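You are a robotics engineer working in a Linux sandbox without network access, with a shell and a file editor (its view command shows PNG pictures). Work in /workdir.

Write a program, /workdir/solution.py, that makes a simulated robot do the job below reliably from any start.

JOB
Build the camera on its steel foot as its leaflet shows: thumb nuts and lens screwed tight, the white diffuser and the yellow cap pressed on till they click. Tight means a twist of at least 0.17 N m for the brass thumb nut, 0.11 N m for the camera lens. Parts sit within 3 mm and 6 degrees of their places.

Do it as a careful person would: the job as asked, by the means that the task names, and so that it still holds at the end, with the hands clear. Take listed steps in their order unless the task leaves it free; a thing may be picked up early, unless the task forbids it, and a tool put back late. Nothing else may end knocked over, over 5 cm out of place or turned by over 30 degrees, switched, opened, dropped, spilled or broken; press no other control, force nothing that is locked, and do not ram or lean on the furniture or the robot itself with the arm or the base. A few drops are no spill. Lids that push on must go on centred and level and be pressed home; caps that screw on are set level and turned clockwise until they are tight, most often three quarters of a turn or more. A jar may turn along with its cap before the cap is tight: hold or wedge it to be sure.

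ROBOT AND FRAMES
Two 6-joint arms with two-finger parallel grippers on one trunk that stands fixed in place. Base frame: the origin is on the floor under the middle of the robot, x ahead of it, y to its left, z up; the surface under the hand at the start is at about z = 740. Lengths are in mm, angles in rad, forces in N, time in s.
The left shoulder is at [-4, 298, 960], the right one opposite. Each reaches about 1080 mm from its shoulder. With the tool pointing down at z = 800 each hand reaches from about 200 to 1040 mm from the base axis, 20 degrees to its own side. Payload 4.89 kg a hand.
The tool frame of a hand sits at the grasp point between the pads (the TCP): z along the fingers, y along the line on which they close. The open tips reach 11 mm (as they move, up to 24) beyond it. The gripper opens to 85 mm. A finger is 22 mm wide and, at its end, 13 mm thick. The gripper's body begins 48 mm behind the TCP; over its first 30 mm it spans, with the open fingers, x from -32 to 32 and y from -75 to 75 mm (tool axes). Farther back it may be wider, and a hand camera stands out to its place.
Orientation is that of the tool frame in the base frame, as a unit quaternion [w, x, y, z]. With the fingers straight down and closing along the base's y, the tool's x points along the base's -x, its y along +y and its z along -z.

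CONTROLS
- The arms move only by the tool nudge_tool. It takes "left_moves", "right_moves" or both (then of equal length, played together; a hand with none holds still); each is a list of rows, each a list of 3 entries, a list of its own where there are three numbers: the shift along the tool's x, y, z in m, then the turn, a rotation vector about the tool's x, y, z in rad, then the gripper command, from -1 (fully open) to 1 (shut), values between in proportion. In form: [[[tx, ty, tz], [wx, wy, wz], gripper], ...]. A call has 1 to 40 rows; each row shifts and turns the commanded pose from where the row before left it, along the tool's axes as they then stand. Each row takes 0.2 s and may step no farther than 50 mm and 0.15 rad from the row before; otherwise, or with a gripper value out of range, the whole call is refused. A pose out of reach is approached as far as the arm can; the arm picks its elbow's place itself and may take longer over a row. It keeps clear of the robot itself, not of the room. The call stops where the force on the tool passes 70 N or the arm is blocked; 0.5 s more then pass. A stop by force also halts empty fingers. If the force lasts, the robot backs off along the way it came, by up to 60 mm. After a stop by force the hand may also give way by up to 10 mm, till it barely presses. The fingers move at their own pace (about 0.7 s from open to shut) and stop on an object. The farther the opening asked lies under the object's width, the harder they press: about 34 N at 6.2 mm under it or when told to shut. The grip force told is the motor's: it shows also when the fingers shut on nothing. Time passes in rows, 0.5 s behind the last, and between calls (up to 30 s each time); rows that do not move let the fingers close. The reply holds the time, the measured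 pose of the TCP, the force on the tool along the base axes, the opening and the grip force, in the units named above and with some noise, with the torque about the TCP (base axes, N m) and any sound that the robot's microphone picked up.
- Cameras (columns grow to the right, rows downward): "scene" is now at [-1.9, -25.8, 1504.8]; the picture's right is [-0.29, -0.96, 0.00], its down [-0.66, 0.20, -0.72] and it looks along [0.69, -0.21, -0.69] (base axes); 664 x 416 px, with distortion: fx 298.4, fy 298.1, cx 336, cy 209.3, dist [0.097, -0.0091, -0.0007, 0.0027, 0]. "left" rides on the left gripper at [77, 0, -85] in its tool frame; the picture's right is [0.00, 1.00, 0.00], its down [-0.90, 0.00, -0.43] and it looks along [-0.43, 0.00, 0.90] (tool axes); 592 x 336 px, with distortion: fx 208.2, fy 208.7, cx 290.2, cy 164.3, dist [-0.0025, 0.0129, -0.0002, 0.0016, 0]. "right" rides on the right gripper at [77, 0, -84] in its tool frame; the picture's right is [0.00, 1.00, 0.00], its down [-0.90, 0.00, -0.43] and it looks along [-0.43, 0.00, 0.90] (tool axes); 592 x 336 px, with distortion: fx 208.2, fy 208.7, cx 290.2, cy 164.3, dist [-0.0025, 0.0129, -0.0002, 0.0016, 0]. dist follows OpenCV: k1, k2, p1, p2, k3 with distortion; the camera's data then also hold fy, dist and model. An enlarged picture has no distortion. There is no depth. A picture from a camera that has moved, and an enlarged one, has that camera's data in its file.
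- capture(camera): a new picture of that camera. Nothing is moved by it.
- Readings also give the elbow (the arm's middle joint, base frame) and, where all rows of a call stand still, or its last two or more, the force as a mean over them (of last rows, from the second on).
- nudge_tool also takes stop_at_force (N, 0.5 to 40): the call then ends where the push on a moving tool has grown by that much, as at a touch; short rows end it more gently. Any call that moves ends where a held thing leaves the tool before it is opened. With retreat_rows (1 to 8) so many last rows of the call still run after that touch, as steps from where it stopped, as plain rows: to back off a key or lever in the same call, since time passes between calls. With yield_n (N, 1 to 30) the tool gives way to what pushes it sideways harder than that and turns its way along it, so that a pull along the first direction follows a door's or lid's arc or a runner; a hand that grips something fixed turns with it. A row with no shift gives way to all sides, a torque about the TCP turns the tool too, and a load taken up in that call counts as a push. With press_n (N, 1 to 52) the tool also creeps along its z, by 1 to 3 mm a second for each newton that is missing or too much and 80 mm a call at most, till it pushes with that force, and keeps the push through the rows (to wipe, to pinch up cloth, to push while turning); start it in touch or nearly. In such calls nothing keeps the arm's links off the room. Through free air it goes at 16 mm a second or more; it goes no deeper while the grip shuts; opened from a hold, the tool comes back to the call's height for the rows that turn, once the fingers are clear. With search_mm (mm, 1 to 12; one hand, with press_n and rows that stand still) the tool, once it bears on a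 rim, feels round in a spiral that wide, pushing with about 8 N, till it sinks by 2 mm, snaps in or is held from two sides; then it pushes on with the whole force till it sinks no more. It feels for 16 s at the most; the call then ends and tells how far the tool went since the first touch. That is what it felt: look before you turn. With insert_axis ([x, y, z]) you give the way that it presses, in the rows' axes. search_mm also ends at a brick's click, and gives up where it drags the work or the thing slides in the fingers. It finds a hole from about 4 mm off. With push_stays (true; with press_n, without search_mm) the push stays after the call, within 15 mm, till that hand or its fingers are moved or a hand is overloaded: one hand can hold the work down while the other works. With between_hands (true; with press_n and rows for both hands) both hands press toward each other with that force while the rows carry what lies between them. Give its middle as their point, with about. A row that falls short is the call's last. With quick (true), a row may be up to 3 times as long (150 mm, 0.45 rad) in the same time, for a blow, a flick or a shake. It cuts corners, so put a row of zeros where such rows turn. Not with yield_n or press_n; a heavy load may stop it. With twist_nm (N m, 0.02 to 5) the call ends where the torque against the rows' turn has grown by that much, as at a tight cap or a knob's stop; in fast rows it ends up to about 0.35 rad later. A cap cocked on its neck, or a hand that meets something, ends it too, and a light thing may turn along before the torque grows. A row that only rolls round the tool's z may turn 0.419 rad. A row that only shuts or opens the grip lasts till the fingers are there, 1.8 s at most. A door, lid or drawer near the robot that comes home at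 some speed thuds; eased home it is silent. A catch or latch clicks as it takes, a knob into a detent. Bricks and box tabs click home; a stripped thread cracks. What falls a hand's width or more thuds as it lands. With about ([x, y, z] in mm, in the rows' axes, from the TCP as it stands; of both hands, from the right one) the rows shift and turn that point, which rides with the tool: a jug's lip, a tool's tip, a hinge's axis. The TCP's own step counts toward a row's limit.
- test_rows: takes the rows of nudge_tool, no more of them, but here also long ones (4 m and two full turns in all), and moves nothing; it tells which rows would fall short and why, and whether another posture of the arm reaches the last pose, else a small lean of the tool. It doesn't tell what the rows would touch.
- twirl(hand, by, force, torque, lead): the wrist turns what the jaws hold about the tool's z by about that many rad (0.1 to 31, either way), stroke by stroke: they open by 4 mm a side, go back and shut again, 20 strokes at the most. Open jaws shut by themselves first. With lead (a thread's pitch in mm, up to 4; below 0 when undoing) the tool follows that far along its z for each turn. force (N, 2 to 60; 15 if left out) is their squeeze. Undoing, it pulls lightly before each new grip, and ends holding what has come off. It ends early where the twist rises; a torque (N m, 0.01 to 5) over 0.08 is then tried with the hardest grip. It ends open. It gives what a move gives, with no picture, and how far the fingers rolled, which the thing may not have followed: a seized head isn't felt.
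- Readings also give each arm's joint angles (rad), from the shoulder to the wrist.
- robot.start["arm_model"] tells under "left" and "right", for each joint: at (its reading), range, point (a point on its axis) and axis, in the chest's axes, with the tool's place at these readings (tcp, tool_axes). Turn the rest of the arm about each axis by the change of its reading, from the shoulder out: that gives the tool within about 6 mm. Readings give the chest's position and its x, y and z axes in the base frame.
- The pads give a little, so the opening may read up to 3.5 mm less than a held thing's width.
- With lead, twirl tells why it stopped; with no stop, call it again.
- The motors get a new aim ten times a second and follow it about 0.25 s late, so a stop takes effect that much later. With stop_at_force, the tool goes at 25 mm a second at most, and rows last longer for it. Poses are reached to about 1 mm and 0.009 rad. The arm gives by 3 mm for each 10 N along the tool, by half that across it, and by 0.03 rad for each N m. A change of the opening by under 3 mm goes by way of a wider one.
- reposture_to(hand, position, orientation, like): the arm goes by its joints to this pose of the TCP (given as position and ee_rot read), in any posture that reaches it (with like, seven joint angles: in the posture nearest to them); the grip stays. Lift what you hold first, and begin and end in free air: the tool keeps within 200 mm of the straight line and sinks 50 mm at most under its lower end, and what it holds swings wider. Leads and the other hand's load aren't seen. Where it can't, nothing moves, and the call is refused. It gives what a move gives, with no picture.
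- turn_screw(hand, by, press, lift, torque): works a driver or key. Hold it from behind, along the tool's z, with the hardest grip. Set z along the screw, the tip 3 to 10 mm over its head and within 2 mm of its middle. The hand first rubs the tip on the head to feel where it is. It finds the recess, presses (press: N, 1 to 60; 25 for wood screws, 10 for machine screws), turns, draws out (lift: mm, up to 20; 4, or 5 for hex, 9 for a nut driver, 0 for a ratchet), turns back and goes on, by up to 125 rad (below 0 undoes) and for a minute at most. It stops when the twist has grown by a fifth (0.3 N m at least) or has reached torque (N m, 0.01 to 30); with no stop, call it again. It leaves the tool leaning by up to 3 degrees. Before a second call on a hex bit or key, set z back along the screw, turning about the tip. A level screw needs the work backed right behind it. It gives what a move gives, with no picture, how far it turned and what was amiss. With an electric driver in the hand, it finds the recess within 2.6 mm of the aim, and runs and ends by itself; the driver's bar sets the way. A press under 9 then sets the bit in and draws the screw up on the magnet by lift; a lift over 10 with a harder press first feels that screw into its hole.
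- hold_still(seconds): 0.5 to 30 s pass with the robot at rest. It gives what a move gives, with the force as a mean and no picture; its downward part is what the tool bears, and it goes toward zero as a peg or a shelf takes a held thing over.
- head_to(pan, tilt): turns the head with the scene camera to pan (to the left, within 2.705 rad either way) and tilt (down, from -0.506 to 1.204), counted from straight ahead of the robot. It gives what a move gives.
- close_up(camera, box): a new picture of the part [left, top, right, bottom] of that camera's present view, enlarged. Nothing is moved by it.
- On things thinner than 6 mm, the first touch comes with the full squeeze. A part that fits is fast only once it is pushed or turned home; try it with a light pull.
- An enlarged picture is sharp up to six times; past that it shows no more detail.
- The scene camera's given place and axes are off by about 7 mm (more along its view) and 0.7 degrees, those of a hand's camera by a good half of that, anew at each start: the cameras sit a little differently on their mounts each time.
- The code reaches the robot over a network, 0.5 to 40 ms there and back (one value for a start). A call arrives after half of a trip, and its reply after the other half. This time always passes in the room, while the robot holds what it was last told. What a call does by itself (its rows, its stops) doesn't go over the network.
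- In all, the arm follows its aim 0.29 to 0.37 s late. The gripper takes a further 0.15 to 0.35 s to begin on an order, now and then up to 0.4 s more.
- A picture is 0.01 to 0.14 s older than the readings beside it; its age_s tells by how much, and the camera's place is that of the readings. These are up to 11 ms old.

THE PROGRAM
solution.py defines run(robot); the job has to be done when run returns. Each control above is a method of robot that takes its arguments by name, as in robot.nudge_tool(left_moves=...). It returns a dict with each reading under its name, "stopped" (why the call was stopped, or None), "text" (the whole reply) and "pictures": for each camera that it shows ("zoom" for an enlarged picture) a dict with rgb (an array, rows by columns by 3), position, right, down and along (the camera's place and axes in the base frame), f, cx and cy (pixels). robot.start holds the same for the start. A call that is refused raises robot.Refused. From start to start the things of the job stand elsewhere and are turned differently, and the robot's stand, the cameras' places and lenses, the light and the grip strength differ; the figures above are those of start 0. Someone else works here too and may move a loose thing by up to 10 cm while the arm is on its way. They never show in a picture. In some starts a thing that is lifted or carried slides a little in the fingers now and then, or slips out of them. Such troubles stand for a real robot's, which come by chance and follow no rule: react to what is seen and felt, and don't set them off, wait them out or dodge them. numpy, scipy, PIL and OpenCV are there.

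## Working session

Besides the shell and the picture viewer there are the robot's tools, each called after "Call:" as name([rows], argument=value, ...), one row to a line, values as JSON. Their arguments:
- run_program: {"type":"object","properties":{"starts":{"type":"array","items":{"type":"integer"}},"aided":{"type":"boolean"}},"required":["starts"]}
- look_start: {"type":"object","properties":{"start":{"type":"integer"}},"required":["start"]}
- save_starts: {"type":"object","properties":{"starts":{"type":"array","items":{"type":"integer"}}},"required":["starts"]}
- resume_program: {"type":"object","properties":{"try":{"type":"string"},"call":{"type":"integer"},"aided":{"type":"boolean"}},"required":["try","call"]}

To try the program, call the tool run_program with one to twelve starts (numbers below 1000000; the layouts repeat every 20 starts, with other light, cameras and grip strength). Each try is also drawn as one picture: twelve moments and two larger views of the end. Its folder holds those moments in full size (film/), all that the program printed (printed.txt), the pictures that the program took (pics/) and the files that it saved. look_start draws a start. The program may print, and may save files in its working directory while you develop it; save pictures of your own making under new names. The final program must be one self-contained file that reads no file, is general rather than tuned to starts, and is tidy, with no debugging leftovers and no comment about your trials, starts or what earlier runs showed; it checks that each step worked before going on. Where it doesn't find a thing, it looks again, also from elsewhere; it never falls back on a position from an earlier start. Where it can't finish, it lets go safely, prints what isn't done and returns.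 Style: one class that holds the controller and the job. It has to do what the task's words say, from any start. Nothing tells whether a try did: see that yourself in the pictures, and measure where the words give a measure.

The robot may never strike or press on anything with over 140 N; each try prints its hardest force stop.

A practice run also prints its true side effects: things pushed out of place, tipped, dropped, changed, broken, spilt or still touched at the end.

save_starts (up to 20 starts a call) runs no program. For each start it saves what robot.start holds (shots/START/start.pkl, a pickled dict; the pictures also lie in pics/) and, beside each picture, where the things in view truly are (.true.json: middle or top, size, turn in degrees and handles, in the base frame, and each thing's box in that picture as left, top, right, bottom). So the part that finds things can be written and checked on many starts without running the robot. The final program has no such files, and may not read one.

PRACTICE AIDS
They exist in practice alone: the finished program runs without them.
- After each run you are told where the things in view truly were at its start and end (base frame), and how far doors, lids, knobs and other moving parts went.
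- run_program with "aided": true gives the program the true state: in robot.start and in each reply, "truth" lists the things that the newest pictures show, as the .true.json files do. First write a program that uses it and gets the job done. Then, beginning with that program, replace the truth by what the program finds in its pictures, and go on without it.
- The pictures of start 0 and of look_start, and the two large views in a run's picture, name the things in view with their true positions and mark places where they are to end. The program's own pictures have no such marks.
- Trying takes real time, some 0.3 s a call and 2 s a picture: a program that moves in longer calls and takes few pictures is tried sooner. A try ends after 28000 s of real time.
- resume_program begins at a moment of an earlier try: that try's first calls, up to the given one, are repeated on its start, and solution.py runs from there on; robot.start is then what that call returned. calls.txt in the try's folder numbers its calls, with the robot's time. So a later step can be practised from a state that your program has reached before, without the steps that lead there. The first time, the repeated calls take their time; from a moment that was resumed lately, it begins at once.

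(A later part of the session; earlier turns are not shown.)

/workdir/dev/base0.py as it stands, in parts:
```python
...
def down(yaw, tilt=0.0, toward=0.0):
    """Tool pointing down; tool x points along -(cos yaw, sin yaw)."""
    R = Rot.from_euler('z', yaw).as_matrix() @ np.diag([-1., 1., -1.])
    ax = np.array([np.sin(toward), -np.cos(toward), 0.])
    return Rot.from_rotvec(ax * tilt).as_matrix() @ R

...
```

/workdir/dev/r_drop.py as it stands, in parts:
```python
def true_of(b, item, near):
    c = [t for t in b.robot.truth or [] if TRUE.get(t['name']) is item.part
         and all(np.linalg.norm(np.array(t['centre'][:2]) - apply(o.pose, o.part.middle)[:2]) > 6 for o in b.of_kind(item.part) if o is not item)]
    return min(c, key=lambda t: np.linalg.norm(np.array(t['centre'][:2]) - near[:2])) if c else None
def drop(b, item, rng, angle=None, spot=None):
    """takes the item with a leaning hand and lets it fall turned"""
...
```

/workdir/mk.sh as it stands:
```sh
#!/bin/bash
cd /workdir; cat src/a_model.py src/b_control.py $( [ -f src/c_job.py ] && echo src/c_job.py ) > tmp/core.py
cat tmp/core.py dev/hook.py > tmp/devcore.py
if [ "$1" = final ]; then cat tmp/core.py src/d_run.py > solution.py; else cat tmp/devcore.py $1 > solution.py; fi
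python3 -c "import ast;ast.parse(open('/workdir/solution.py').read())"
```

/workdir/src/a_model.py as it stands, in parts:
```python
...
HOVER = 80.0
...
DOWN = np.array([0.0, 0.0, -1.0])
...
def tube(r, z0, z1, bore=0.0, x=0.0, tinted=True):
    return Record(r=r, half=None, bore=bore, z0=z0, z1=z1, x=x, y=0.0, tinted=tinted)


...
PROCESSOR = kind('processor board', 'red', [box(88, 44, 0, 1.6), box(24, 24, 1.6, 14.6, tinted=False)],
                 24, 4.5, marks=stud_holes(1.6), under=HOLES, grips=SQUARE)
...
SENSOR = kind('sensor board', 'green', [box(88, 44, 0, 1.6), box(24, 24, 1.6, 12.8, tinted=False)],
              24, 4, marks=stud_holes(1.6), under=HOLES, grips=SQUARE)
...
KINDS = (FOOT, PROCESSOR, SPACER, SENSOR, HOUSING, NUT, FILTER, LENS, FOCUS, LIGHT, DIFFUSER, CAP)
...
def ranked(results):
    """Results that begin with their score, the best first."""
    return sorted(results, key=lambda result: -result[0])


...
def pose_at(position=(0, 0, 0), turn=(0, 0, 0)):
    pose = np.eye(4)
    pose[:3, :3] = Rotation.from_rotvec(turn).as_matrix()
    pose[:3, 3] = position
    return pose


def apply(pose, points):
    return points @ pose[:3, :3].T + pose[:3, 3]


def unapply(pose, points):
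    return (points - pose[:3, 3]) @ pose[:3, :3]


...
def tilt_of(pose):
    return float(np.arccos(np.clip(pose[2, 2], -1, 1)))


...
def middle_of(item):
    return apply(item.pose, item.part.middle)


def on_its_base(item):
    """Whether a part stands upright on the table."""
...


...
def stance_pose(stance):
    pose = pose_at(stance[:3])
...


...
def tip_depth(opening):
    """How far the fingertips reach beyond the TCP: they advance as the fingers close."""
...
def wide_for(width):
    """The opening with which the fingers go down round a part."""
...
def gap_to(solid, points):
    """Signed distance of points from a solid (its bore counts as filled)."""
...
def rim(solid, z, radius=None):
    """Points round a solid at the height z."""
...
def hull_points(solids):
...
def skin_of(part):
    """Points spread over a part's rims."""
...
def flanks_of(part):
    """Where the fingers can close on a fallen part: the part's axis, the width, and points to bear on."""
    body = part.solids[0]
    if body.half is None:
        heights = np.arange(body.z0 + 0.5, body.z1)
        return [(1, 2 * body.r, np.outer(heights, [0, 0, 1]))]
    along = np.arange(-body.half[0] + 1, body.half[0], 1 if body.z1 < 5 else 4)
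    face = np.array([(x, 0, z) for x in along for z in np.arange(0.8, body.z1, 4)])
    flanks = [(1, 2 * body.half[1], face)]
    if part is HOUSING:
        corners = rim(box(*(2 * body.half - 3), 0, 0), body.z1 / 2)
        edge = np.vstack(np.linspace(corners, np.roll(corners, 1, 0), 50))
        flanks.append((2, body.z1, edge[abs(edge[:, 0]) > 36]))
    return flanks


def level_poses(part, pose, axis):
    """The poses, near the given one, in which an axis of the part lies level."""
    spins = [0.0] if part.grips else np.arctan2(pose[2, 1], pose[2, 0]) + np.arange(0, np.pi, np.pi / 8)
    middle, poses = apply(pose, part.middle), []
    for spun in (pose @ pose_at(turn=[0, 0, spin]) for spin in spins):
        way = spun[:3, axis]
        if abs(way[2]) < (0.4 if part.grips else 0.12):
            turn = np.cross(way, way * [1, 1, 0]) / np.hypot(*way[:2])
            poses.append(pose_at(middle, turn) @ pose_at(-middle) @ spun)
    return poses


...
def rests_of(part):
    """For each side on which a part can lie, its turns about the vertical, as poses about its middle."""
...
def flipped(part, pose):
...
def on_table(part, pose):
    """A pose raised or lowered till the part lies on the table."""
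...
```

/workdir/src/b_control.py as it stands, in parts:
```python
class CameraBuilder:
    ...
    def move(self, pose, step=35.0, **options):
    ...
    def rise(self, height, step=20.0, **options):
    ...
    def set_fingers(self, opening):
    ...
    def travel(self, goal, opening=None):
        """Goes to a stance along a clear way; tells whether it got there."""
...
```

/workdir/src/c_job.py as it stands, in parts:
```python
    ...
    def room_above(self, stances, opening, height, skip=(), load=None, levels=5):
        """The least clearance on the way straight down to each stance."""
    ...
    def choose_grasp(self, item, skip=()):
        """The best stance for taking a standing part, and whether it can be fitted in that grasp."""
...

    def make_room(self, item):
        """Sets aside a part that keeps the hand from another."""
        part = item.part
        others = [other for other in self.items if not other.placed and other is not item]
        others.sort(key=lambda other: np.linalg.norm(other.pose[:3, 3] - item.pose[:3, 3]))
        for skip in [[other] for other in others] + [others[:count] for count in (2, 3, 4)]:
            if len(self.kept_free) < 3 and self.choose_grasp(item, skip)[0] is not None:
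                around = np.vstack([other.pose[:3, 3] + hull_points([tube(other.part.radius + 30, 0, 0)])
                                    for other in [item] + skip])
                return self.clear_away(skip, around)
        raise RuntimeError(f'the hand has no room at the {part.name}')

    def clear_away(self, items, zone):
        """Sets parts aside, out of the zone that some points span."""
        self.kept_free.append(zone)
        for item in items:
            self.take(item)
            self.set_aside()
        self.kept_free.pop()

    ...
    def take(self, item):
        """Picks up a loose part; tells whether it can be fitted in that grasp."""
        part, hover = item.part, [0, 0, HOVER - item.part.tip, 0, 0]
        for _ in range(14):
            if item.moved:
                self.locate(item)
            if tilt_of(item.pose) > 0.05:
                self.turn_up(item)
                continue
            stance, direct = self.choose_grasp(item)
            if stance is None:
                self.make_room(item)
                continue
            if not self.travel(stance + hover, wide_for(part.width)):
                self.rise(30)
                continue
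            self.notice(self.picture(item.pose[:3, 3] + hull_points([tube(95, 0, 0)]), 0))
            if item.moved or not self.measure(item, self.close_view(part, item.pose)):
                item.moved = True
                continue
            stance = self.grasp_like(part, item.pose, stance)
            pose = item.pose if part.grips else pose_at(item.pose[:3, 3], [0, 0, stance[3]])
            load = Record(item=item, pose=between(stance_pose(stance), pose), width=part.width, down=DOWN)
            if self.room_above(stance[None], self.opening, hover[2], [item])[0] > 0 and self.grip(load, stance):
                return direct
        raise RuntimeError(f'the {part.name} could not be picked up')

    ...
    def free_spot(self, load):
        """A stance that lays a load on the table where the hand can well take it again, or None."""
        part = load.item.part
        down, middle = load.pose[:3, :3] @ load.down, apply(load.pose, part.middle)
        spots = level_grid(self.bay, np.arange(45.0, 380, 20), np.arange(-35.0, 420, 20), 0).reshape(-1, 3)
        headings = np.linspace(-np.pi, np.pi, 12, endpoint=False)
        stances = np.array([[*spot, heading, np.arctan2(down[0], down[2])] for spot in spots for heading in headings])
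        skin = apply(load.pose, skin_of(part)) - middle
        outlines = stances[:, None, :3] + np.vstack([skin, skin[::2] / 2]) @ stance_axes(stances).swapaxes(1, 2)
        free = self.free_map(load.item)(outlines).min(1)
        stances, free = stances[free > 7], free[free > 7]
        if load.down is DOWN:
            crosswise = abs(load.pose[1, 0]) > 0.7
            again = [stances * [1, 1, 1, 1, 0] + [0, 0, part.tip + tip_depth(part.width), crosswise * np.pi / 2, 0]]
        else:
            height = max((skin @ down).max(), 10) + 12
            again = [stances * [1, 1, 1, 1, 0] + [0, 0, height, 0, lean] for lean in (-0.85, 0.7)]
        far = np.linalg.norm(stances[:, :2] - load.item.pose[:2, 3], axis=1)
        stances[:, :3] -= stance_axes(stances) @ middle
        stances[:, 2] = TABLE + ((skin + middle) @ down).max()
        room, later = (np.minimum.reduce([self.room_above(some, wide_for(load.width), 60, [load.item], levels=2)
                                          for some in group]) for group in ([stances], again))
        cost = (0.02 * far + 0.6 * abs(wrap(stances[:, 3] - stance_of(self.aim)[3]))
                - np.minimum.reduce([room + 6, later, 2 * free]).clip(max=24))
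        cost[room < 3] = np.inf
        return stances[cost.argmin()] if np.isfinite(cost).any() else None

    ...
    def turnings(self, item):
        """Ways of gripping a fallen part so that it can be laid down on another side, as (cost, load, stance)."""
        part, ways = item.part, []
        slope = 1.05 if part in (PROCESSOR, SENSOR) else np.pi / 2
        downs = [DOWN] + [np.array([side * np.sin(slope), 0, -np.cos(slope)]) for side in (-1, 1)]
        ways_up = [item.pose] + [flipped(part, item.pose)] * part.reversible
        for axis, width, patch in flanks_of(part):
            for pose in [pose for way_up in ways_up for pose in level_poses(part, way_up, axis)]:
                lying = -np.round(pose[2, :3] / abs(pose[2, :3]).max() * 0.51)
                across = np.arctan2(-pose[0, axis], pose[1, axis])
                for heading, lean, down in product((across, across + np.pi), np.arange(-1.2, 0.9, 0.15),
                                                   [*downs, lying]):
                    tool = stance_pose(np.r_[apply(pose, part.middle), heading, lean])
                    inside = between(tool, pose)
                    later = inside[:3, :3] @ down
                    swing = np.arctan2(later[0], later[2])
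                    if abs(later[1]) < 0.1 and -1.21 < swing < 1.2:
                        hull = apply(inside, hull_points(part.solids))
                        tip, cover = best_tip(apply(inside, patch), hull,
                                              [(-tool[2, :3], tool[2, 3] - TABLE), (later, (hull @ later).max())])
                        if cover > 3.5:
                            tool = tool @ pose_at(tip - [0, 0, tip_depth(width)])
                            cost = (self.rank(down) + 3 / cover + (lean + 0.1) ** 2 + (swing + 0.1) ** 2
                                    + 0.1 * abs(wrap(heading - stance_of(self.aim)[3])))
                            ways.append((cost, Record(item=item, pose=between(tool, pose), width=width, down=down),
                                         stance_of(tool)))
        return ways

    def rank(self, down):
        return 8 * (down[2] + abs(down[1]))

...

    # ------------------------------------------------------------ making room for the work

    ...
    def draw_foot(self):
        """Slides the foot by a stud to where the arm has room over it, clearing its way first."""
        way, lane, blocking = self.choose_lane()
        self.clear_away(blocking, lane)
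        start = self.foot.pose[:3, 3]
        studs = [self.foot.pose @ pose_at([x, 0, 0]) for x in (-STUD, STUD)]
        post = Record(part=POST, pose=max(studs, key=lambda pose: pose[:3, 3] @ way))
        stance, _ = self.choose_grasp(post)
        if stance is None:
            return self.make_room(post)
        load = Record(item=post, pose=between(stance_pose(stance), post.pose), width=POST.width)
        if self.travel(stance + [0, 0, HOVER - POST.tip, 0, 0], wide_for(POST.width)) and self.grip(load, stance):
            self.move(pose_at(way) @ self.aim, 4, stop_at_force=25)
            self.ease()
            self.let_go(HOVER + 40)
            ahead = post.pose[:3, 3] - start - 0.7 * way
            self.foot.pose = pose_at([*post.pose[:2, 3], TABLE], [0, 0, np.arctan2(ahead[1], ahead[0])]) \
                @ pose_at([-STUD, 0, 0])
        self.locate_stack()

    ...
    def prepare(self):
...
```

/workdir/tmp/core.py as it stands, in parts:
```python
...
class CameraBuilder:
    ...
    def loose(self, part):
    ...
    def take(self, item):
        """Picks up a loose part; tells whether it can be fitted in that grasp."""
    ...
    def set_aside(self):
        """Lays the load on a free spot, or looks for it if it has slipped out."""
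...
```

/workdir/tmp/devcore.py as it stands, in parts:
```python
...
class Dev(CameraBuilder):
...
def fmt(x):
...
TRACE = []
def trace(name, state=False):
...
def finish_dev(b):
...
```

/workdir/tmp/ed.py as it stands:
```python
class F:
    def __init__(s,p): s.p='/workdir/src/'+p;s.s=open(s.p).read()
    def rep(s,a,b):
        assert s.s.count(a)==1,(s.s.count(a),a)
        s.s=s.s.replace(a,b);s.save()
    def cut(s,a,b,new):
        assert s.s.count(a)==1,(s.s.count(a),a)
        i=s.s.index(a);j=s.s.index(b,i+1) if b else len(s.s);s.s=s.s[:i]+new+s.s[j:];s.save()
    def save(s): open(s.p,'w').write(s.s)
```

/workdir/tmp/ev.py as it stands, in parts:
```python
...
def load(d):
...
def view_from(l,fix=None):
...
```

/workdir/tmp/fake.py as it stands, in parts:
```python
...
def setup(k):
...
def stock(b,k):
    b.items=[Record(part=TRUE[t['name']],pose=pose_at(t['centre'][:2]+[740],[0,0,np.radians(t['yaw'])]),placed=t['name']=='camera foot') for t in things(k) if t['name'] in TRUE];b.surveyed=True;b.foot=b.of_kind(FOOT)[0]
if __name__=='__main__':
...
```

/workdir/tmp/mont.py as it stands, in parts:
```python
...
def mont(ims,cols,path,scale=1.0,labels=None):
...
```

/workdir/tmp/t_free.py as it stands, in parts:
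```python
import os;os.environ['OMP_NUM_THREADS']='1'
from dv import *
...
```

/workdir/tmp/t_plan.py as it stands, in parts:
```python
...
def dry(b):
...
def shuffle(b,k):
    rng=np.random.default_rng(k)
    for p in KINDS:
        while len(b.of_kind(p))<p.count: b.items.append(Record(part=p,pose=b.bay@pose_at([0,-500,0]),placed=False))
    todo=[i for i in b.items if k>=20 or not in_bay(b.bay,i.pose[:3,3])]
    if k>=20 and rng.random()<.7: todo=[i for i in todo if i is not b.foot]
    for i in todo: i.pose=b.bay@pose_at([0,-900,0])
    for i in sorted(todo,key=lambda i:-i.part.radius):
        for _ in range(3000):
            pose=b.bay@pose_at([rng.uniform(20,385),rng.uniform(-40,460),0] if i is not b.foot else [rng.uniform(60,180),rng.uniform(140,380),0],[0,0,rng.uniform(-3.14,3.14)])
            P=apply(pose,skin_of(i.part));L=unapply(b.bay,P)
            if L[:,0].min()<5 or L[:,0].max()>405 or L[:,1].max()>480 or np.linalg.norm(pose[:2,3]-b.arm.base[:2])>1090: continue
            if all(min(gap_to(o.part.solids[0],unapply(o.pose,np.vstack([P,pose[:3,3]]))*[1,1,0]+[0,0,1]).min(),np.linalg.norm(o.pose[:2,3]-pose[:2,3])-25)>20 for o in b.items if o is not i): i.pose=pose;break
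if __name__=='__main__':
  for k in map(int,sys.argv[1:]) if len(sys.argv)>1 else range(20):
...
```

```bash
cd /workdir/tmp; sed -i "s/placed=t\['name'\]=='camera foot')/placed=t['name']=='camera foot',moved=False)/" fake.py; sed -i 's/placed=False))/placed=False,moved=False))/' t_plan.py; cat > t_turn.py <<'E'
"""dry: standing up fallen parts"""
import os;os.environ['OMP_NUM_THREADS']='1'
from t_plan import *
import multiprocessing as mp
def settle(item):
    p=item.part;m=middle_of(item);best=None
    for side in [np.eye(3)[2],-np.eye(3)[2]]+([] if p in (PROCESSOR,SENSOR) else [s*np.eye(3)[a] for a in (0,1) for s in (1,-1)] if p.grips else [item.pose[2,:3]*[1,1,0]/(np.hypot(*item.pose[2,:2])+1e-9)]):
        w=item.pose[:3,:3]@side
        if p in (PROCESSOR,SENSOR): sc=w[2]+(0.0)
        else: sc=w[2]
        if best is None or sc>best[0]: best=(sc,w)
    w=best[1];ax=np.cross(w,[0,0,1]);turn=ax/(np.linalg.norm(ax)+1e-9)*np.arccos(np.clip(w[2],-1,1))
    item.pose=on_table(p,pose_at(m,turn)@pose_at(-m)@item.pose);item.moved=False
    if p.reversible and item.pose[2,2]<-.5: item.pose=flipped(p,item.pose)
def one(a):
    ki,side,n=a;rng=np.random.default_rng([ki,side,n]);k=int(rng.integers(20));part=KINDS[ki]
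    f,b=setup(k);stock(b,k);shuffle(b,k);dry(b);t=time.time()
    b.items=[i for i in b.items if i is b.foot or KINDS.index(i.part)>=ki]
    def locate(i): settle(i);b.log.append('t%d'%np.degrees(tilt_of(i.pose)))
    b.locate=locate
    def grip(load,stance): b.move(stance_pose(stance)); b.set_fingers(load.width); b.load=load; d=load.pose[:3,:3]@load.down; b.log.append('%s(%.1f>%.1f)'%(load.item.part.name[:3],stance[4],np.arctan2(d[0],d[2]))); return True
    b.grip=grip
    b.move(stance_pose(np.r_[apply(b.bay,np.array([150,150,200.])),0,0]))
    it=b.loose(part)[0]
    for _ in range(3000):
        pose=on_table(part,b.bay@pose_at([rng.uniform(30,350),rng.uniform(-20,400),0],[0,0,rng.uniform(-3.14,3.14)])@rests_of(part)[side][0])
        P=apply(pose,skin_of(part))
        if np.linalg.norm(pose[:2,3]-b.arm.base[:2])<1030 and all(min(gap_to(o.part.solids[0],unapply(o.pose,np.vstack([P,apply(pose,part.middle)]))*[1,1,0]+[0,0,1]).min(),np.linalg.norm(o.pose[:2,3]-pose[:2,3])-25)>3 for o in b.items if o is not it): break
    it.pose=pose;where=unapply(b.bay,middle_of(it))[:2].round().astype(int).tolist()
    try:
        for _ in range(4):
            if b.take(it): break
            b.set_aside()
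    except RuntimeError as e: b.log.append('FAIL '+str(e))
    return '%s s%d n%d k%d %s %.0fs %s'%(part.name[:9],side,n,k,where,time.time()-t,' '.join(b.log))
if __name__=='__main__':
    N=int(sys.argv[1]);ks=[int(x) for x in sys.argv[2].split(',')] if len(sys.argv)>2 else [1,2,4,5,6,7,8,9,11]
    jobs=[(ki,s,n) for ki in ks for s in range(1,len(rests_of(KINDS[ki]))) for n in range(N)]
    with mp.Pool(2) as P:
        R=P.map(one,jobs,1)
    for r in R:
        if N<3 or 'FAIL' in r: print(r[:200])
    print(len(R),sum('FAIL' in r for r in R))
E
export OMP_NUM_THREADS=1 OPENBLAS_NUM_THREADS=1; time python3 t_turn.py 2
```

```text
processor s1 n0 k10 [124, -8] 12s pro(-0.2>-0.2) t179 pro(-0.2>-0.1) t179 pro(-0.2>-0.2) t179 pro(-0.2>-0.1) t179 pro(-0.2>-0.2) t179 pro(-0.2>-0.1) t179 pro(-0.2>-0.2) t179 pro(-0.2>-0.1) t179 pro(-0
processor s1 n1 k7 [90, 39] 2s pro(0.1>0.1) t180 pro(-0.9>1.2) t0 pro(0.0>0.0)
spacer s1 n0 k5 [304, 66] 4s spa(-0.2>-0.2) t90 spa(-0.9>0.7) spa(0.0>0.0)
spacer s1 n1 k8 [48, 322] 2s spa(-0.9>0.7) spa(0.0>0.0)
housing s1 n0 k8 [265, -3] 5s hou(-0.9>0.7) t89 hou(-0.9>0.7) hou(0.0>0.0)
housing s1 n1 k19 [222, 211] 5s hou(0.4>-1.1) t90 hou(0.6>-1.0) hou(0.0>0.0)
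housing s2 n0 k5 [261, 45] 5s hou(0.4>-1.1) t90 hou(-0.6>1.0) hou(0.0>0.0)
housing s2 n1 k5 [118, -6] 4s hou(-0.9>0.7) t90 hou(-0.9>0.7) hou(0.0>0.0)
housing s3 n0 k4 [227, 273] 5s hou(-0.6>1.0) t90 hou(-0.9>0.7) hou(0.0>0.0)
housing s3 n1 k3 [304, 89] 5s hou(0.7>-0.8) t89 hou(-0.9>0.7) hou(0.0>0.0)
housing s4 n0 k7 [120, 0] 4s hou(-0.9>0.7) hou(0.0>0.0)
housing s4 n1 k13 [285, 39] 4s hou(0.7>-0.8) hou(0.0>0.0)
housing s5 n0 k2 [159, 238] 3s hou(0.4>-1.1) hou(0.0>0.0)
housing s5 n1 k16 [31, 69] 3s hou(-0.9>0.7) hou(0.0>0.0)
thumb nut s1 n0 k2 [181, 272] 5s thu(-1.1>0.5) t90 thu(-0.9>0.7) thu(0.0>0.0)
thumb nut s1 n1 k17 [207, 14] 4s thu(-1.1>0.5) t90 thu(-0.9>0.7) thu(0.0>0.0)
thumb nut s2 n0 k15 [167, 228] 1s FAIL the fallen thumb nut cannot be stood up
thumb nut s2 n1 k13 [208, 54] 1s thu(0.6>-1.0) thu(0.0>0.0)
thumb nut s3 n0 k19 [38, 44] 1s thu(0.6>-1.0) thu(0.0>0.0)
thumb nut s3 n1 k4 [298, 67] 1s thu(0.6>-1.0) thu(0.0>0.0)
colour fi s1 n0 k1 [232, 108] 1s col(0.6>-1.0) col(0.0>0.0)
colour fi s1 n1 k10 [154, 65] 1s col(0.6>-1.0) col(0.0>0.0)
lens s1 n0 k17 [66, 59] 4s len(-0.9>0.7) t89 len(-0.9>0.7) len(0.0>0.0)
lens s1 n1 k1 [230, 27] 4s len(-0.9>0.7) t90 len(-0.9>0.7) len(0.0>0.0)
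lens s2 n0 k5 [172, 372] 0s FAIL the fallen lens cannot be stood up
lens s2 n1 k4 [67, 17] 1s len(0.4>-1.1) len(0.0>0.0)
lens s3 n0 k14 [313, 77] 1s len(0.4>-1.1) len(0.0>0.0)
lens s3 n1 k14 [204, 346] 0s FAIL the fallen lens cannot be stood up
focus rin s1 n0 k16 [243, 76] 1s foc(0.6>-1.0) foc(0.0>0.0)
focus rin s1 n1 k8 [110, 319] 1s foc(0.4>-1.1) foc(0.0>0.0)
light rin s1 n0 k5 [149, 372] 3s lig(0.6>-1.0) t89 lig(0.7>-0.8) lig(0.0>0.0)
light rin s1 n1 k17 [249, 321] 3s lig(-0.8>0.8) t90 lig(-0.9>0.7) lig(0.0>0.0)
light rin s2 n0 k1 [110, 349] 1s lig(0.4>-1.1) lig(0.0>0.0)
light rin s2 n1 k10 [63, 91] 1s lig(-0.9>0.7) lig(0.0>0.0)
light rin s3 n0 k16 [53, 212] 1s lig(-0.9>0.7) lig(0.0>0.0)
light rin s3 n1 k19 [259, 213] 1s lig(0.4>-1.1) lig(0.0>0.0)
dust cap s1 n0 k6 [325, 367] 3s dus(0.6>-1.0) t90 dus(0.7>-0.8) dus(0.0>0.0)
dust cap s1 n1 k7 [336, 384] 3s dus(0.6>-1.0) t90 dus(0.7>-0.8) dus(0.0>0.0)
dust cap s2 n0 k2 [157, 229] 1s dus(0.4>-1.1) dus(0.0>0.0)
dust cap s2 n1 k9 [251, 221] 1s dus(0.6>-1.0) dus(0.0>0.0)
dust cap s3 n0 k0 [302, -19] 1s dus(-0.9>0.7) dus(0.0>0.0)
dust cap s3 n1 k5 [334, 154] 1s dus(0.6>-1.0) dus(0.0>0.0)
42 4
real	0m57.696s
user	1m50.207s
sys	0m2.218s
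```

```bash
cd /workdir/tmp; cat > p4.py <<'E'
from ed import F
f=F('a_model.py')
f.rep('''        heights = np.arange(body.z0 + 0.5, body.z1)
        return [(1, 2 * body.r, np.outer(heights, [0, 0, 1]))]''','''        ends = rim(body, part.height / 2, min(s.r for s in part.solids) - 1.5)
        return [(1, 2 * body.r, np.outer(np.arange(body.z0 + 0.5, body.z1), [0, 0, 1])), (2, part.height, ends)]''')
f.rep('''    spins = [0.0] if part.grips else np.arctan2(pose[2, 1], pose[2, 0]) + np.arange(0, np.pi, np.pi / 8)
''','''    spins = np.arctan2(pose[2, 1], pose[2, 0]) + np.arange(8 if axis == 1 else 1) * np.pi / 8
''')
f.rep("for spin in spins):\n        way = spun","for spin in ([0] if part.grips else spins)):\n        way = spun")
f=F('c_job.py')
f.cut("    def make_room(","    def clear_away",'''    def make_room(self, item, possible):
        """Sets aside what keeps the hand from a part; `possible` tells whether it would do without some parts."""
        others = [other for other in self.items if not other.placed and other is not item]
        others.sort(key=lambda other: np.linalg.norm(middle_of(other) - middle_of(item)))
        for skip in [[other] for other in others] + [others[:count] for count in (2, 3, 4)]:
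            if len(self.kept_free) < 3 and possible(skip):
                around = [middle_of(other) + hull_points([tube(other.part.size + 30, 0, 0)]) for other in [item] + skip]
                return self.clear_away(skip, np.vstack(around))
        raise RuntimeError(f'the hand has no room at the {item.part.name}')

''')
f.rep('''            if stance is None:
                self.make_room(item)
                continue''','''            if stance is None:
                self.make_room(item, lambda skip: self.choose_grasp(item, skip)[0] is not None)
                continue''')
f.rep("return self.make_room(post)","return self.make_room(post, lambda skip: self.choose_grasp(post, skip)[0] is not None)")
f.rep('''        slope = 1.05 if part in (PROCESSOR, SENSOR) else np.pi / 2
        downs = [DOWN] + [np.array([side * np.sin(slope), 0, -np.cos(slope)]) for side in (-1, 1)]
''','''        slopes = (1.05, 1.27) if part in (PROCESSOR, SENSOR) else (np.pi / 2,)
        downs = [DOWN] + [np.array([side * np.sin(slope), 0, -np.cos(slope)]) for slope in slopes for side in (-1, 1)]
''')
f.cut("    def rank(","    # ------------------------------------------------------------ making room",'''    def with_room(self, ways, skip):
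        """Those ways of gripping for which the hand has room, the best first."""
        found = []
        for width in {load.width for _, load, _ in ways}:
            some = [way for way in ways if way[1].width == width]
            rooms = self.room_above(np.array([way[2] for way in some]), wide_for(width), HOVER, skip, levels=4)
            found += [(min(0.1 * room, 1.2) - cost, load, stance)
                      for room, (cost, load, stance) in zip(rooms, some) if room > 1]
        return ranked(found)

    def turn_up(self, item):
        """Takes a fallen part with a leaning hand and lays it down upright, or nearer to that, or in a better place."""
        ways = self.turnings(item)
        free, refused = self.with_room(ways, [item]), []
        for _, load, stance in free:
            if sum(load.down is down for down in refused) < 6:
                if self.free_spot(load) is not None \\
                        and self.travel(stance + [0, 0, HOVER, 0, 0], wide_for(load.width)):
                    return self.grip(load, stance) and self.set_aside()
                refused.append(load.down)
        self.make_room(item, lambda skip: len(self.with_room(ways, [item, *skip])) > len(free))

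''')
f.rep("(self.rank(down) + 3 / cover","(8 * (down[2] + abs(down[1])) + 3 / cover")
E
python3 p4.py; ../mk.sh dev/r_drop.py; export OMP_NUM_THREADS=1 OPENBLAS_NUM_THREADS=1; time python3 t_turn.py 12
```

```text
housing s1 n9 k7 [289, 379] 1s FAIL the hand has no room at the housing
housing s2 n8 k6 [170, 380] 1s FAIL the hand has no room at the housing
housing s2 n9 k1 [148, 346] 39s hou(0.6>-1.0) t89 hou(-0.2>-0.2) t89 hou(-0.2>-0.1) t90 hou(-0.2>-0.2) t90 hou(-0.2>-0.2) t90 hou(-0.2>-0.2) t90 hou(-0.2>-0.2) t90 hou(-0.2>-0.1) t90 hou(-0.2>-0.1) t9
housing s2 n10 k0 [97, 393] 34s hou(0.7>-0.8) t89 hou(-0.2>-0.2) t90 hou(-0.2>-0.1) t90 hou(-0.2>-0.2) t90 hou(-0.2>-0.2) t90 hou(-0.2>-0.2) t90 hou(-0.2>-0.2) t90 hou(-0.2>-0.2) t90 hou(-0.2>-0.2) t9
light rin s3 n8 k8 [143, 394] 14s lig(-0.2>-0.2) t89 lig(-0.2>-0.2) t90 lig(-0.2>-0.2) t90 lig(-0.2>-0.2) t90 lig(-0.2>-0.2) t90 lig(-0.2>-0.2) t90 lig(-0.2>-0.2) t90 lig(-0.2>-0.2) t90 lig(-0.2>-0.2)
252 5
real	5m9.106s
user	10m1.666s
sys	0m7.157s
```

```bash
cd /workdir/tmp; cat > p5.py <<'E'
from ed import F
f=F('c_job.py')
f.cut("        if load.down is DOWN:\n            crosswise","        far = np",'''        crosswise = np.pi / 2 * (abs(load.pose[1, 2 if abs(load.down[1]) > 0.7 else 1]) < 0.7)
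        if load.down is DOWN:
            height, leans = part.tip + tip_depth(part.width), [0]
        else:
            height, leans = max((skin @ down).max(), 10) + 12, [-0.9, 0.7]
        again = [stances * [1, 1, 1, 1, 0] + [0, 0, height, crosswise, lean] for lean in leans]
''')
f.rep("far = np.linalg.norm(stances[:, :2] - load.item.pose[:2, 3], axis=1)","far = np.linalg.norm(stances[:, :2] - middle_of(load.item)[:2], axis=1)")
E
python3 p5.py; ../mk.sh dev/r_drop.py; export OMP_NUM_THREADS=1 OPENBLAS_NUM_THREADS=1; python3 - <<'E'
from t_turn import *
import multiprocessing as mp
with mp.Pool(2) as P:
  for r in P.map(one,[(4,2,9),(4,2,10),(9,3,8),(1,1,0),(1,1,1),(1,1,2),(1,1,3),(1,1,4),(3,1,5),(3,1,6)],1): print(r[:230])
E
cat > ../dev/r_fall.py <<'E'
exec(open('/workdir/dev/r_drop.py').read().split('def run(')[0])
for n in 'examine turn_up make_room'.split(): trace(n)
_ff = fit_freely
def fit_freely(*a):
    r = _ff(*a); TRACE.append('   free %s %s tilt %.0f share %.2f' % (fmt(a[0]), fmt(apply(r[0], a[1].middle)), np.degrees(tilt_of(r[0])), r[1])); return r
def run(robot):
    b = Dev(robot); rng = np.random.default_rng(int(robot.start['pictures']['left']['rgb'].sum()) % 9999)
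    try:
        b.prepare()
        order = [i for i in b.items if not i.placed]; rng.shuffle(order)
        for item in order[:7]:
            TRACE.append('== ' + item.part.name); n0 = b.robot.n; log = []
            try:
                drop(b, item, rng, rng.uniform(1.6, 2.2)); item.moved = True
                b.locate(item)
                for _ in range(8):
                    t = true_of(b, item, middle_of(item)); log.append('%d/%s' % (np.degrees(tilt_of(item.pose)), t and '%d(%.0f)' % (t['tilt'], np.linalg.norm(middle_of(item) - t['centre']))))
                    if item.moved: b.locate(item); continue
                    if tilt_of(item.pose) < 0.05: break
                    b.turn_up(item)
                    if not item.moved and on_its_base(item): b.locate(item)
            except RuntimeError as e:
                log.append(str(e)); b.load = None; b.set_fingers(85); b.rise(50)
            print(item.part.name, ' '.join(log), 'calls', n0, b.robot.n)
    except Exception:
        print(traceback.format_exc()[-500:]); TRACE.append(traceback.format_exc())
    finish_dev(b)
E
../mk.sh dev/r_fall.py
```

```text
housing s2 n9 k1 [148, 346] 7s hou(0.6>-1.0) t90 hou(0.7>-0.8) hou(0.0>0.0)
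housing s2 n10 k0 [97, 393] 5s hou(0.7>-0.8) t90 hou(-0.9>0.7) hou(0.0>0.0)
light rin s3 n8 k8 [143, 394] 2s lig(-0.2>-0.2) t90 lig(-0.9>0.7) lig(0.0>0.0)
processor s1 n0 k10 [124, -8] 2s pro(-0.8>1.1) t0 pro(0.0>0.0)
processor s1 n1 k7 [90, 39] 1s pro(0.7>-1.1) t0 pro(0.0>-0.0)
processor s1 n2 k19 [276, -3] 2s pro(-0.0>-0.0) t180 pro(-0.9>1.2) t0 pro(0.0>0.0)
processor s1 n3 k18 [344, 39] 1s pro(0.7>-1.1) t0 pro(0.0>-0.0)
processor s1 n4 k18 [207, 351] 2s pro(-0.9>1.2) t0 pro(0.0>0.0)
sensor bo s1 n5 k5 [286, -14] 2s sen(-0.8>1.1) t0 sen(0.0>0.0)
sensor bo s1 n6 k16 [52, 337] 1s sen(-0.9>1.2) t0 sen(0.0>0.0)
```

Call:
run_program(starts=[50,52,54,57], aided=true)

```text
start 50: the program ran to its end; ended at 862 s after 361 calls; force stops 0; side effects: none; picture: runs/018_start50/film.png
truly, at the start (base frame, mm): camera foot middle [754.0, -157.0, 773.0], turned 118.0 degrees; processor board middle [961.0, -149.0, 748.0], turned -138.0 degrees; brass spacer middle [632.0, -296.0, 749.0], turned 161.0 degrees; brass spacer middle [535.0, -379.0, 749.0], turned 154.0 degrees; sensor board middle [749.0, -374.0, 747.0], turned -49.0 degrees; camera housing middle [729.0, -518.0, 764.0], turned 107.0 degrees; colour filter middle [863.0, -399.0, 747.0], turned 102.0 degrees; focus ring middle [867.0, 3.0, 746.0], turned 118.0 degrees; light ring middle [1025.0, -246.0, 750.0], turned -174.0 degrees; brass thumb nut middle [968.0, -337.0, 747.0], turned 115.0 degrees; brass thumb nut middle [600.0, -262.0, 747.0], turned 146.0 degrees; camera lens middle [862.0, -106.0, 772.0], turned -31.0 degrees; diffuser ring middle [907.0, -278.0, 744.0], turned 46.0 degrees; dust cap middle [800.0, -309.0, 746.0], turned -157.0 degrees; red lead middle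 [436.0, -496.0, 743.0]; blue lead middle [493.0, -439.0, 743.0]
truly, at the end (base frame, mm): camera foot middle [754.0, -157.0, 773.0], turned 118.0 degrees; processor board middle [961.0, -149.0, 748.0], turned -138.0 degrees; brass spacer middle [679.0, -253.0, 749.0], turned 97.0 degrees; brass spacer middle [893.0, -153.0, 749.0], turned -70.0 degrees; sensor board middle [751.0, -378.0, 747.0], turned -48.0 degrees; camera housing middle [729.0, -518.0, 764.0], turned 107.0 degrees; colour filter middle [863.0, -399.0, 747.0], turned 102.0 degrees; focus ring middle [855.0, -316.0, 746.0], turned 143.0 degrees; light ring middle [1025.0, -246.0, 750.0], turned -174.0 degrees; brass thumb nut middle [679.0, -308.0, 747.0], turned -142.0 degrees; camera lens middle [877.0, -109.0, 772.0], turned -25.0 degrees; diffuser ring middle [910.0, -287.0, 744.0], turned 51.0 degrees; dust cap middle [820.0, -336.0, 746.0], turned 10.0 degrees; camera leaflet middle [1030.0, -486.0, 873.0], turned -135.0 degrees
thumb nut 13/12(1) 0/0(1) calls 25 67
thumb nut 178/180(1) 89/90(1) 0/0(1) calls 67 131
lens 95/95(1) 0/0(1) calls 131 174
dust cap 179/180(1) 89/90(1) 179/180(1) 90/90(1) 0/0(1) calls 174 268
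spacer 78/100(1) 0/180(0) calls 268 311
focus ring 0/0(0) calls 311 335
spacer 0/0(0) calls 335 361

start 52: the program ran to its end; ended at 1800 s after 651 calls; force stops 0; side effects: cam lens on the floor; picture: runs/018_start52/film.png
truly, at the start (base frame, mm): camera foot middle [745.0, -271.0, 773.0], turned -135.0 degrees; processor board middle [985.0, -196.0, 748.0], turned -53.0 degrees; brass spacer middle [691.0, -208.0, 749.0], turned 105.0 degrees; brass spacer middle [735.0, -378.0, 749.0], turned 59.0 degrees; sensor board middle [821.0, -328.0, 747.0], turned -129.0 degrees; camera housing middle [637.0, -412.0, 764.0], turned -126.0 degrees; colour filter middle [959.0, -340.0, 747.0], turned 57.0 degrees; focus ring middle [770.0, -493.0, 746.0], turned 160.0 degrees; light ring middle [902.0, -410.0, 750.0], turned 94.0 degrees; brass thumb nut middle [895.0, -120.0, 747.0], turned -38.0 degrees; brass thumb nut middle [571.0, -336.0, 747.0], turned 168.0 degrees; camera lens middle [851.0, -181.0, 772.0], turned 35.0 degrees; diffuser ring middle [903.0, -243.0, 744.0], turned 42.0 degrees; dust cap middle [495.0, -422.0, 746.0], turned 159.0 degrees; blue lead middle [493.0, -510.0, 743.0]; red lead middle [436.0, -566.0, 743.0]
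truly, at the end (base frame, mm): camera foot middle [745.0, -271.0, 773.0], turned -135.0 degrees; processor board middle [717.0, -436.0, 748.0], turned 122.0 degrees; brass spacer middle [691.0, -208.0, 749.0], turned 105.0 degrees; brass spacer middle [735.0, -378.0, 749.0], turned 59.0 degrees; sensor board middle [821.0, -328.0, 747.0], turned -129.0 degrees; camera housing middle [608.0, -421.0, 764.0], turned -150.0 degrees; colour filter middle [959.0, -340.0, 747.0], turned 57.0 degrees; focus ring middle [770.0, -493.0, 746.0], turned 160.0 degrees; light ring middle [779.0, -421.0, 750.0], turned 44.0 degrees; brass thumb nut middle [806.0, -109.0, 747.0], turned -83.0 degrees; brass thumb nut middle [595.0, -350.0, 747.0], turned -173.0 degrees; camera lens middle [824.0, -119.0, 18.0], turned -118.0 degrees; diffuser ring middle [905.0, -243.0, 744.0], turned 40.0 degrees; dust cap middle [835.0, -166.0, 746.0], turned -140.0 degrees; blue lead middle [493.0, -510.0, 743.0]; blue plug middle [575.0, -567.0, 746.0], turned -135.0 degrees
light ring 179/180(0) 90/90(1) 0/0(0) calls 37 97
processor board 179/180(1) 179/180(1) 0/0(1) calls 97 169
lens the lens is lost calls 169 340
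housing 9/171(6) 179/180(1) 90/90(0) 0/0(0) calls 340 437
thumb nut 179/180(0) 178/180(1) 90/90(0) 0/0(0) calls 437 514
dust cap 179/180(1) 90/90(1) 0/0(1) calls 514 571
thumb nut 178/180(1) 179/179(1) 90/90(1) 0/0(0) calls 571 651

start 54: the program ran to its end; ended at 907 s after 352 calls; force stops 0; side effects: none; picture: runs/018_start54/film.png
truly, at the start (base frame, mm): camera foot middle [819.0, -104.0, 773.0], turned -48.0 degrees; processor board middle [1035.0, -95.0, 748.0], turned -110.0 degrees; brass spacer middle [836.0, -406.0, 749.0], turned -31.0 degrees; brass spacer middle [741.0, -150.0, 749.0], turned 116.0 degrees; sensor board middle [946.0, 12.0, 747.0], turned 62.0 degrees; camera housing middle [651.0, -341.0, 764.0], turned 139.0 degrees; colour filter middle [785.0, -183.0, 747.0], turned 153.0 degrees; focus ring middle [912.0, -196.0, 746.0], turned -172.0 degrees; light ring middle [1041.0, -237.0, 750.0], turned -167.0 degrees; brass thumb nut middle [844.0, 34.0, 747.0], turned 66.0 degrees; brass thumb nut middle [859.0, -291.0, 747.0], turned -66.0 degrees; camera lens middle [788.0, -276.0, 772.0], turned -76.0 degrees; diffuser ring middle [966.0, -320.0, 744.0], turned -135.0 degrees; dust cap middle [732.0, -222.0, 746.0], turned -60.0 degrees; blue plug middle [646.0, -426.0, 746.0], turned -135.0 degrees; blue lead middle [564.0, -369.0, 743.0]
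truly, at the end (base frame, mm): camera foot middle [819.0, -104.0, 773.0], turned -48.0 degrees; processor board middle [798.0, -372.0, 748.0], turned -4.0 degrees; brass spacer middle [836.0, -407.0, 749.0], turned -31.0 degrees; brass spacer middle [1011.0, -349.0, 746.0], turned 17.0 degrees; sensor board middle [642.0, -237.0, 747.0], turned 68.0 degrees; camera housing middle [651.0, -341.0, 764.0], turned 139.0 degrees; colour filter middle [912.0, -149.0, 747.0], turned 157.0 degrees; focus ring middle [693.0, -265.0, 746.0], turned 54.0 degrees; light ring middle [937.0, -329.0, 757.0], turned -64.0 degrees; brass thumb nut middle [680.0, -195.0, 747.0], turned 52.0 degrees; brass thumb nut middle [1118.0, -203.0, 752.0], turned -40.0 degrees; camera lens middle [788.0, -276.0, 772.0], turned -76.0 degrees; diffuser ring middle [966.0, -321.0, 744.0], turned -135.0 degrees; dust cap middle [732.0, -222.0, 746.0], turned -60.0 degrees; blue plug middle [646.0, -426.0, 746.0], turned -135.0 degrees; blue lead middle [564.0, -369.0, 743.0]
processor board 0/0(1) calls 25 46
thumb nut 177/180(1) 177/180(1) 90/90(1) 0/0(0) calls 46 132
colour filter 0/0(1) calls 132 151
sensor board 175/175(0) 0/0(1) calls 151 205
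spacer 88/90(1) the hand has no room at the spacer calls 205 234
thumb nut 87/90(0) the hand has no room at the thumb nut calls 234 262
light ring the light ring is lost calls 262 352

start 57: the program ran to its end; ended at 960 s after 382 calls; force stops 0; side effects: none; picture: runs/018_start57/film.png
truly, at the start (base frame, mm): camera foot middle [568.0, 485.0, 773.0], turned -90.0 degrees; processor board middle [689.0, 437.0, 748.0], turned 41.0 degrees; brass spacer middle [790.0, 453.0, 749.0], turned -46.0 degrees; brass spacer middle [488.0, 270.0, 749.0], turned 101.0 degrees; sensor board middle [682.0, 524.0, 747.0], turned -5.0 degrees; camera housing middle [626.0, 240.0, 764.0], turned -4.0 degrees; colour filter middle [661.0, 323.0, 747.0], turned -153.0 degrees; focus ring middle [754.0, 668.0, 746.0], turned -42.0 degrees; light ring middle [785.0, 559.0, 750.0], turned -94.0 degrees; brass thumb nut middle [528.0, 336.0, 747.0], turned -133.0 degrees; brass thumb nut middle [488.0, 465.0, 747.0], turned -77.0 degrees; camera lens middle [495.0, 709.0, 772.0], turned -6.0 degrees; diffuser ring middle [655.0, 642.0, 744.0], turned 62.0 degrees; dust cap middle [780.0, 367.0, 746.0], turned -81.0 degrees; red lead middle [559.0, 58.0, 743.0]; yellow lead middle [560.0, -22.0, 743.0]
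truly, at the end (base frame, mm): camera foot middle [568.0, 485.0, 773.0], turned -90.0 degrees; processor board middle [689.0, 437.0, 748.0], turned 41.0 degrees; brass spacer middle [790.0, 453.0, 749.0], turned -46.0 degrees; brass spacer middle [488.0, 270.0, 749.0], turned 101.0 degrees; sensor board middle [563.0, 565.0, 748.0], turned 178.0 degrees; camera housing middle [599.0, 305.0, 764.0], turned 30.0 degrees; colour filter middle [831.0, 298.0, 747.0], turned -153.0 degrees; focus ring middle [644.0, 615.0, 746.0], turned -139.0 degrees; light ring middle [785.0, 559.0, 750.0], turned -94.0 degrees; brass thumb nut middle [528.0, 336.0, 747.0], turned -133.0 degrees; brass thumb nut middle [680.0, 326.0, 747.0], turned 128.0 degrees; camera lens middle [739.0, 367.0, 772.0], turned -45.0 degrees; diffuser ring middle [655.0, 666.0, 744.0], turned 61.0 degrees; dust cap middle [478.0, 227.0, 746.0], turned 154.0 degrees; camera leaflet middle [935.0, 430.0, 873.0], turned -89.0 degrees; yellow lead middle [560.0, -22.0, 743.0]
colour filter 0/0(1) calls 25 51
thumb nut 178/180(1) 90/90(1) 0/0(1) calls 51 141
dust cap 179/180(0) 90/90(1) 0/0(1) calls 141 203
housing 172/172(1) 89/90(1) 0/0(1) calls 203 261
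sensor board 174/174(0) the hand has no room at the sensor board calls 261 287
lens 94/95(1) 95/95(1) 0/0(1) calls 287 356
focus ring 0/0(0) calls 356 382
```

```bash
cd /workdir/runs; t(){ grep -v '^ *File\|^ *[~^]' 018_start$1/trace.txt | awk "/^== /{p=0} /^== $2/{p=1} p" | grep -v 'measure\|carry' | cut -c1-170; }; t 52 housing | head -14; t 54 light | head -14; t 50 'dust' | sed -n 3,24p; t 52 'thumb' | grep -v '^c.*locate\|examine\|turn_up\|set_aside'| head -24
```

```text
== housing
c348 grip(rec,[ 635.66 -413.61  782.51    4.08   -0.45]) -> True F[1.1, 0.2, 0.2] gap 56.1 held [ 636.69 -411.66   -0.  ]
DROP housing turned 1.90
   free [v136,v137,v138] [ 649.95 -318.77  766.95] tilt 173 share 0.69
   free [v139,v140,v141] [ 645.5  -319.66  772.38] tilt 84 share 0.49
c364 examine(housing@<654.1 -395.0 740.0>,[ 654.09 -394.98  764.3 ]) -> False
   free [v143,v144,v145] [ 649.43 -319.53  772.81] tilt 9 share 0.62
c372 examine(housing@<654.1 -395.0 740.0>,[ 648.97 -319.69  764.3 ]) -> True
c372 locate(housing@<654.1 -395.0 740.0>) -> None
c380 grip(rec,[ 648.89 -278.26  800.36    1.58   -0.  ]) -> True F[-0.7, -0.4, 0.6] gap 57.5 held [ 649.29 -317.09    8.82]
c382 lower(26,1.00,3) -> True F[-1.0, -0.1, -1.9] gap 57.5 held [ 636.86 -364.13    7.74] STOP
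   free [v146,v147,v148] [ 638.59 -367.97  770.5 ] tilt 0 share 0.59
c390 examine(housing@<636.9 -364.1 740.0>,[ 636.86 -364.13  764.3 ]) -> False
   free [v150,v151,v152] [ 638.77 -368.03  764.23] tilt 180 share 0.99
== light ring
c270 grip(rec,[1038.8  -237.88  765.12   -2.79   -0.45]) -> True F[0.5, -0.4, 0.3] gap 57.5 held [1040.83 -237.51   -0.  ]
DROP light ring turned 1.65
   free [v82,v83,v84] [ 934.75 -324.1   747.12] tilt 176 share 0.32
   free [v85,v86,v87] [ 934.11 -330.26  753.14] tilt 2 share 0.45
c286 examine(light ring@<903.2 -284.6 740.0>,[ 903.15 -284.61  750.  ]) -> False
   free [v90,v91,v92] [ 932.77 -330.34  750.89] tilt 3 share 0.33
   free [v93,v94,v95] [ 938.19 -328.71  751.43] tilt 178 share 0.49
c302 examine(light ring@<903.2 -284.6 740.0>,[ 945.12 -320.55  769.  ]) -> False
   free [v97,v98,v99] [ 647.1  -231.24  748.87] tilt 175 share 0.04
c310 examine(light ring@<903.2 -284.6 740.0>,[ 643.1  -231.09  769.  ]) -> False
   free [v100,v101,v102] [ 795.54 -269.79  751.13] tilt 93 share 0.04
c316 examine(light ring@<903.2 -284.6 740.0>,[ 797.37 -279.85  769.  ]) -> False
   free [v104,v105,v106] [ 936.87 -328.95  756.87] tilt 166 share 0.55
c184 nudge_tool ]|heard: thud
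DROP dust cap turned 1.79
   free [v55,v56,v57] [ 803.76 -311.96  746.61] tilt 179 share 0.98
   free [v58,v59,v60] [ 803.73 -311.95  746.65] tilt 180 share 0.98
c198 examine(dust cap@<802.5 -275.8 740.0>,[ 802.45 -275.81  746.5 ]) -> True
c198 locate(dust cap@<802.5 -275.8 740.0>) -> None
c206 grip(rec,[ 808.16 -300.71  764.25    1.2    -0.9 ]) -> True F[-0.2, -0.4, -1.1] gap 37.0 held [ 803.21 -311.77   13.13]
c208 lower(26,1.00,3) -> True F[0.4, 0.1, 0.4] gap 37.0 held [ 820.95 -342.68   18.57] STOP
   free [v61,v62,v63] [ 816.52 -336.41  758.7 ] tilt 90 share 0.82
c216 examine(dust cap@<820.9 -342.7 758.6>,[ 820.96 -336.18  758.54]) -> True
c216 locate(dust cap@<820.9 -342.7 758.6>) -> None
c216 set_aside() -> None
c216 turn_up(dust cap@<803.7 -312.0 753.1>) -> None
c223 grip(rec,[ 816.45 -355.31  768.17   -1.57   -0.75]) -> True F[0.0, 0.4, -0.1] gap 36.7 held [ 817.04 -329.92   18.64]
c225 lower(26,1.00,3) -> True F[0.0, 0.0, 0.0] gap 36.7 held [ 821.09 -336.82   -0.24] STOP
c227 set_aside() -> None
c227 turn_up(dust cap@<816.5 -329.9 758.7>) -> None
   free [v64,v65,v66] [ 820.66 -337.77  746.68] tilt 179 share 0.97
c233 examine(dust cap@<821.1 -336.8 740.0>,[ 821.09 -336.82  746.5 ]) -> True
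c233 locate(dust cap@<821.1 -336.8 740.0>) -> None
c239 grip(rec,[ 822.92 -325.9   764.27    1.38   -0.9 ]) -> True F[0.0, 0.4, -0.2] gap 36.6 held [ 820.87 -337.79   13.1 ]
c241 lower(26,1.00,3) -> True F[0.7, -1.2, 0.2] gap 36.6 held [ 820.61 -343.5    19.01] STOP
== thumb nut
c445 grip(rec,[ 895.23 -124.33  772.68   -1.57   -0.45]) -> True F[-0.3, -0.4, 1.7] gap 24.8 held [ 895.88 -120.28    0.  ]
c447 nudge_tool ]|heard: thud
DROP thumb nut turned 1.75
   free [v164,v165,v166] [ 887.7  -407.77  747.  ] tilt 0 share 0.00
   free [v168,v169,v170] [1038.92 -336.94  746.89] tilt 180 share 0.89
c470 grip(rec,[1037.28 -336.22  767.64    2.73   -0.45]) -> True F[-0.1, 0.6, 0.4] gap 24.8 held [1038.66 -337.47   13.89]
c473 lower(26,1.00,3) -> True F[-0.8, 0.3, 0.3] gap 24.8 held [ 848.38 -179.45   14.09] STOP
   free [v171,v172,v173] [ 848.39 -179.38  747.42] tilt 179 share 0.88
c487 grip(rec,[ 836.2  -170.56  764.89    2.52   -0.9 ]) -> True F[0.7, 0.0, -0.7] gap 23.6 held [ 848.36 -179.34   14.43]
c489 lower(26,1.00,3) -> True F[-0.6, -0.2, 1.3] gap 23.6 held [ 783.81 -141.58   13.47] STOP
   free [v174,v175,v176] [ 776.82 -139.05  752.23] tilt 91 share 0.85
c504 grip(rec,[ 762.1  -130.53  767.35   -0.52    0.6 ]) -> True F[-0.5, -0.2, 0.1] gap 23.4 held [ 782.87 -142.62   12.34]
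c506 lower(26,1.00,3) -> True F[0.4, -0.3, -0.1] gap 23.4 held [ 806.25 -109.95    0.28] STOP
   free [v177,v178,v179] [ 805.68 -109.12  747.41] tilt 1 share 0.95
== thumb nut
c579 grip(rec,[ 571.94 -331.54  772.68    1.4    -0.45]) -> True F[0.2, -0.1, 0.2] gap 24.9 held [ 570.98 -335.44   -0.  ]
DROP thumb nut turned 1.65
   free [v196,v197,v198] [ 888.6  -407.47  746.9 ] tilt 0 share 0.00
   free [v200,v201,v202] [ 922.75 -480.5   747.07] tilt 179 share 0.91
c605 grip(rec,[ 922.8  -480.58  765.82   -0.95   -0.  ]) -> True F[0.0, -0.1, 0.1] gap 24.6 held [ 922.6  -480.48   14.07]
c607 lower(26,1.00,3) -> True F[0.0, -0.4, -0.4] gap 24.6 held [ 721.82 -534.     14.28] STOP
   free [v203,v204,v205] [ 721.65 -533.93  747.47] tilt 179 share 0.93
c622 grip(rec,[ 734.72 -526.45  764.85    0.52   -0.9 ]) -> True F[0.2, 0.3, 1.1] gap 23.1 held [ 721.39 -533.63   14.48]
```

```bash
cd /workdir/tmp; python3 - <<'E'
from ev import *
ims=[];lab=[]
for run,idx in (('018_start52',[136,137,138,139,143,144,146,147]),('018_start54',[82,83,85,86,87,104]),('018_start50',[61,62])):
    L,k=load('/workdir/runs/'+run)
    for i in idx:
        v=view_from(L[i]);ims.append(np.clip(v.rgb*min(1.8,120/np.median(v.rgb)),0,255).astype('u1'));lab.append(run[-2:]+' %d'%i)
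mont(ims,4,'m.png',.62,lab)
E
```

```text
(no output)
```

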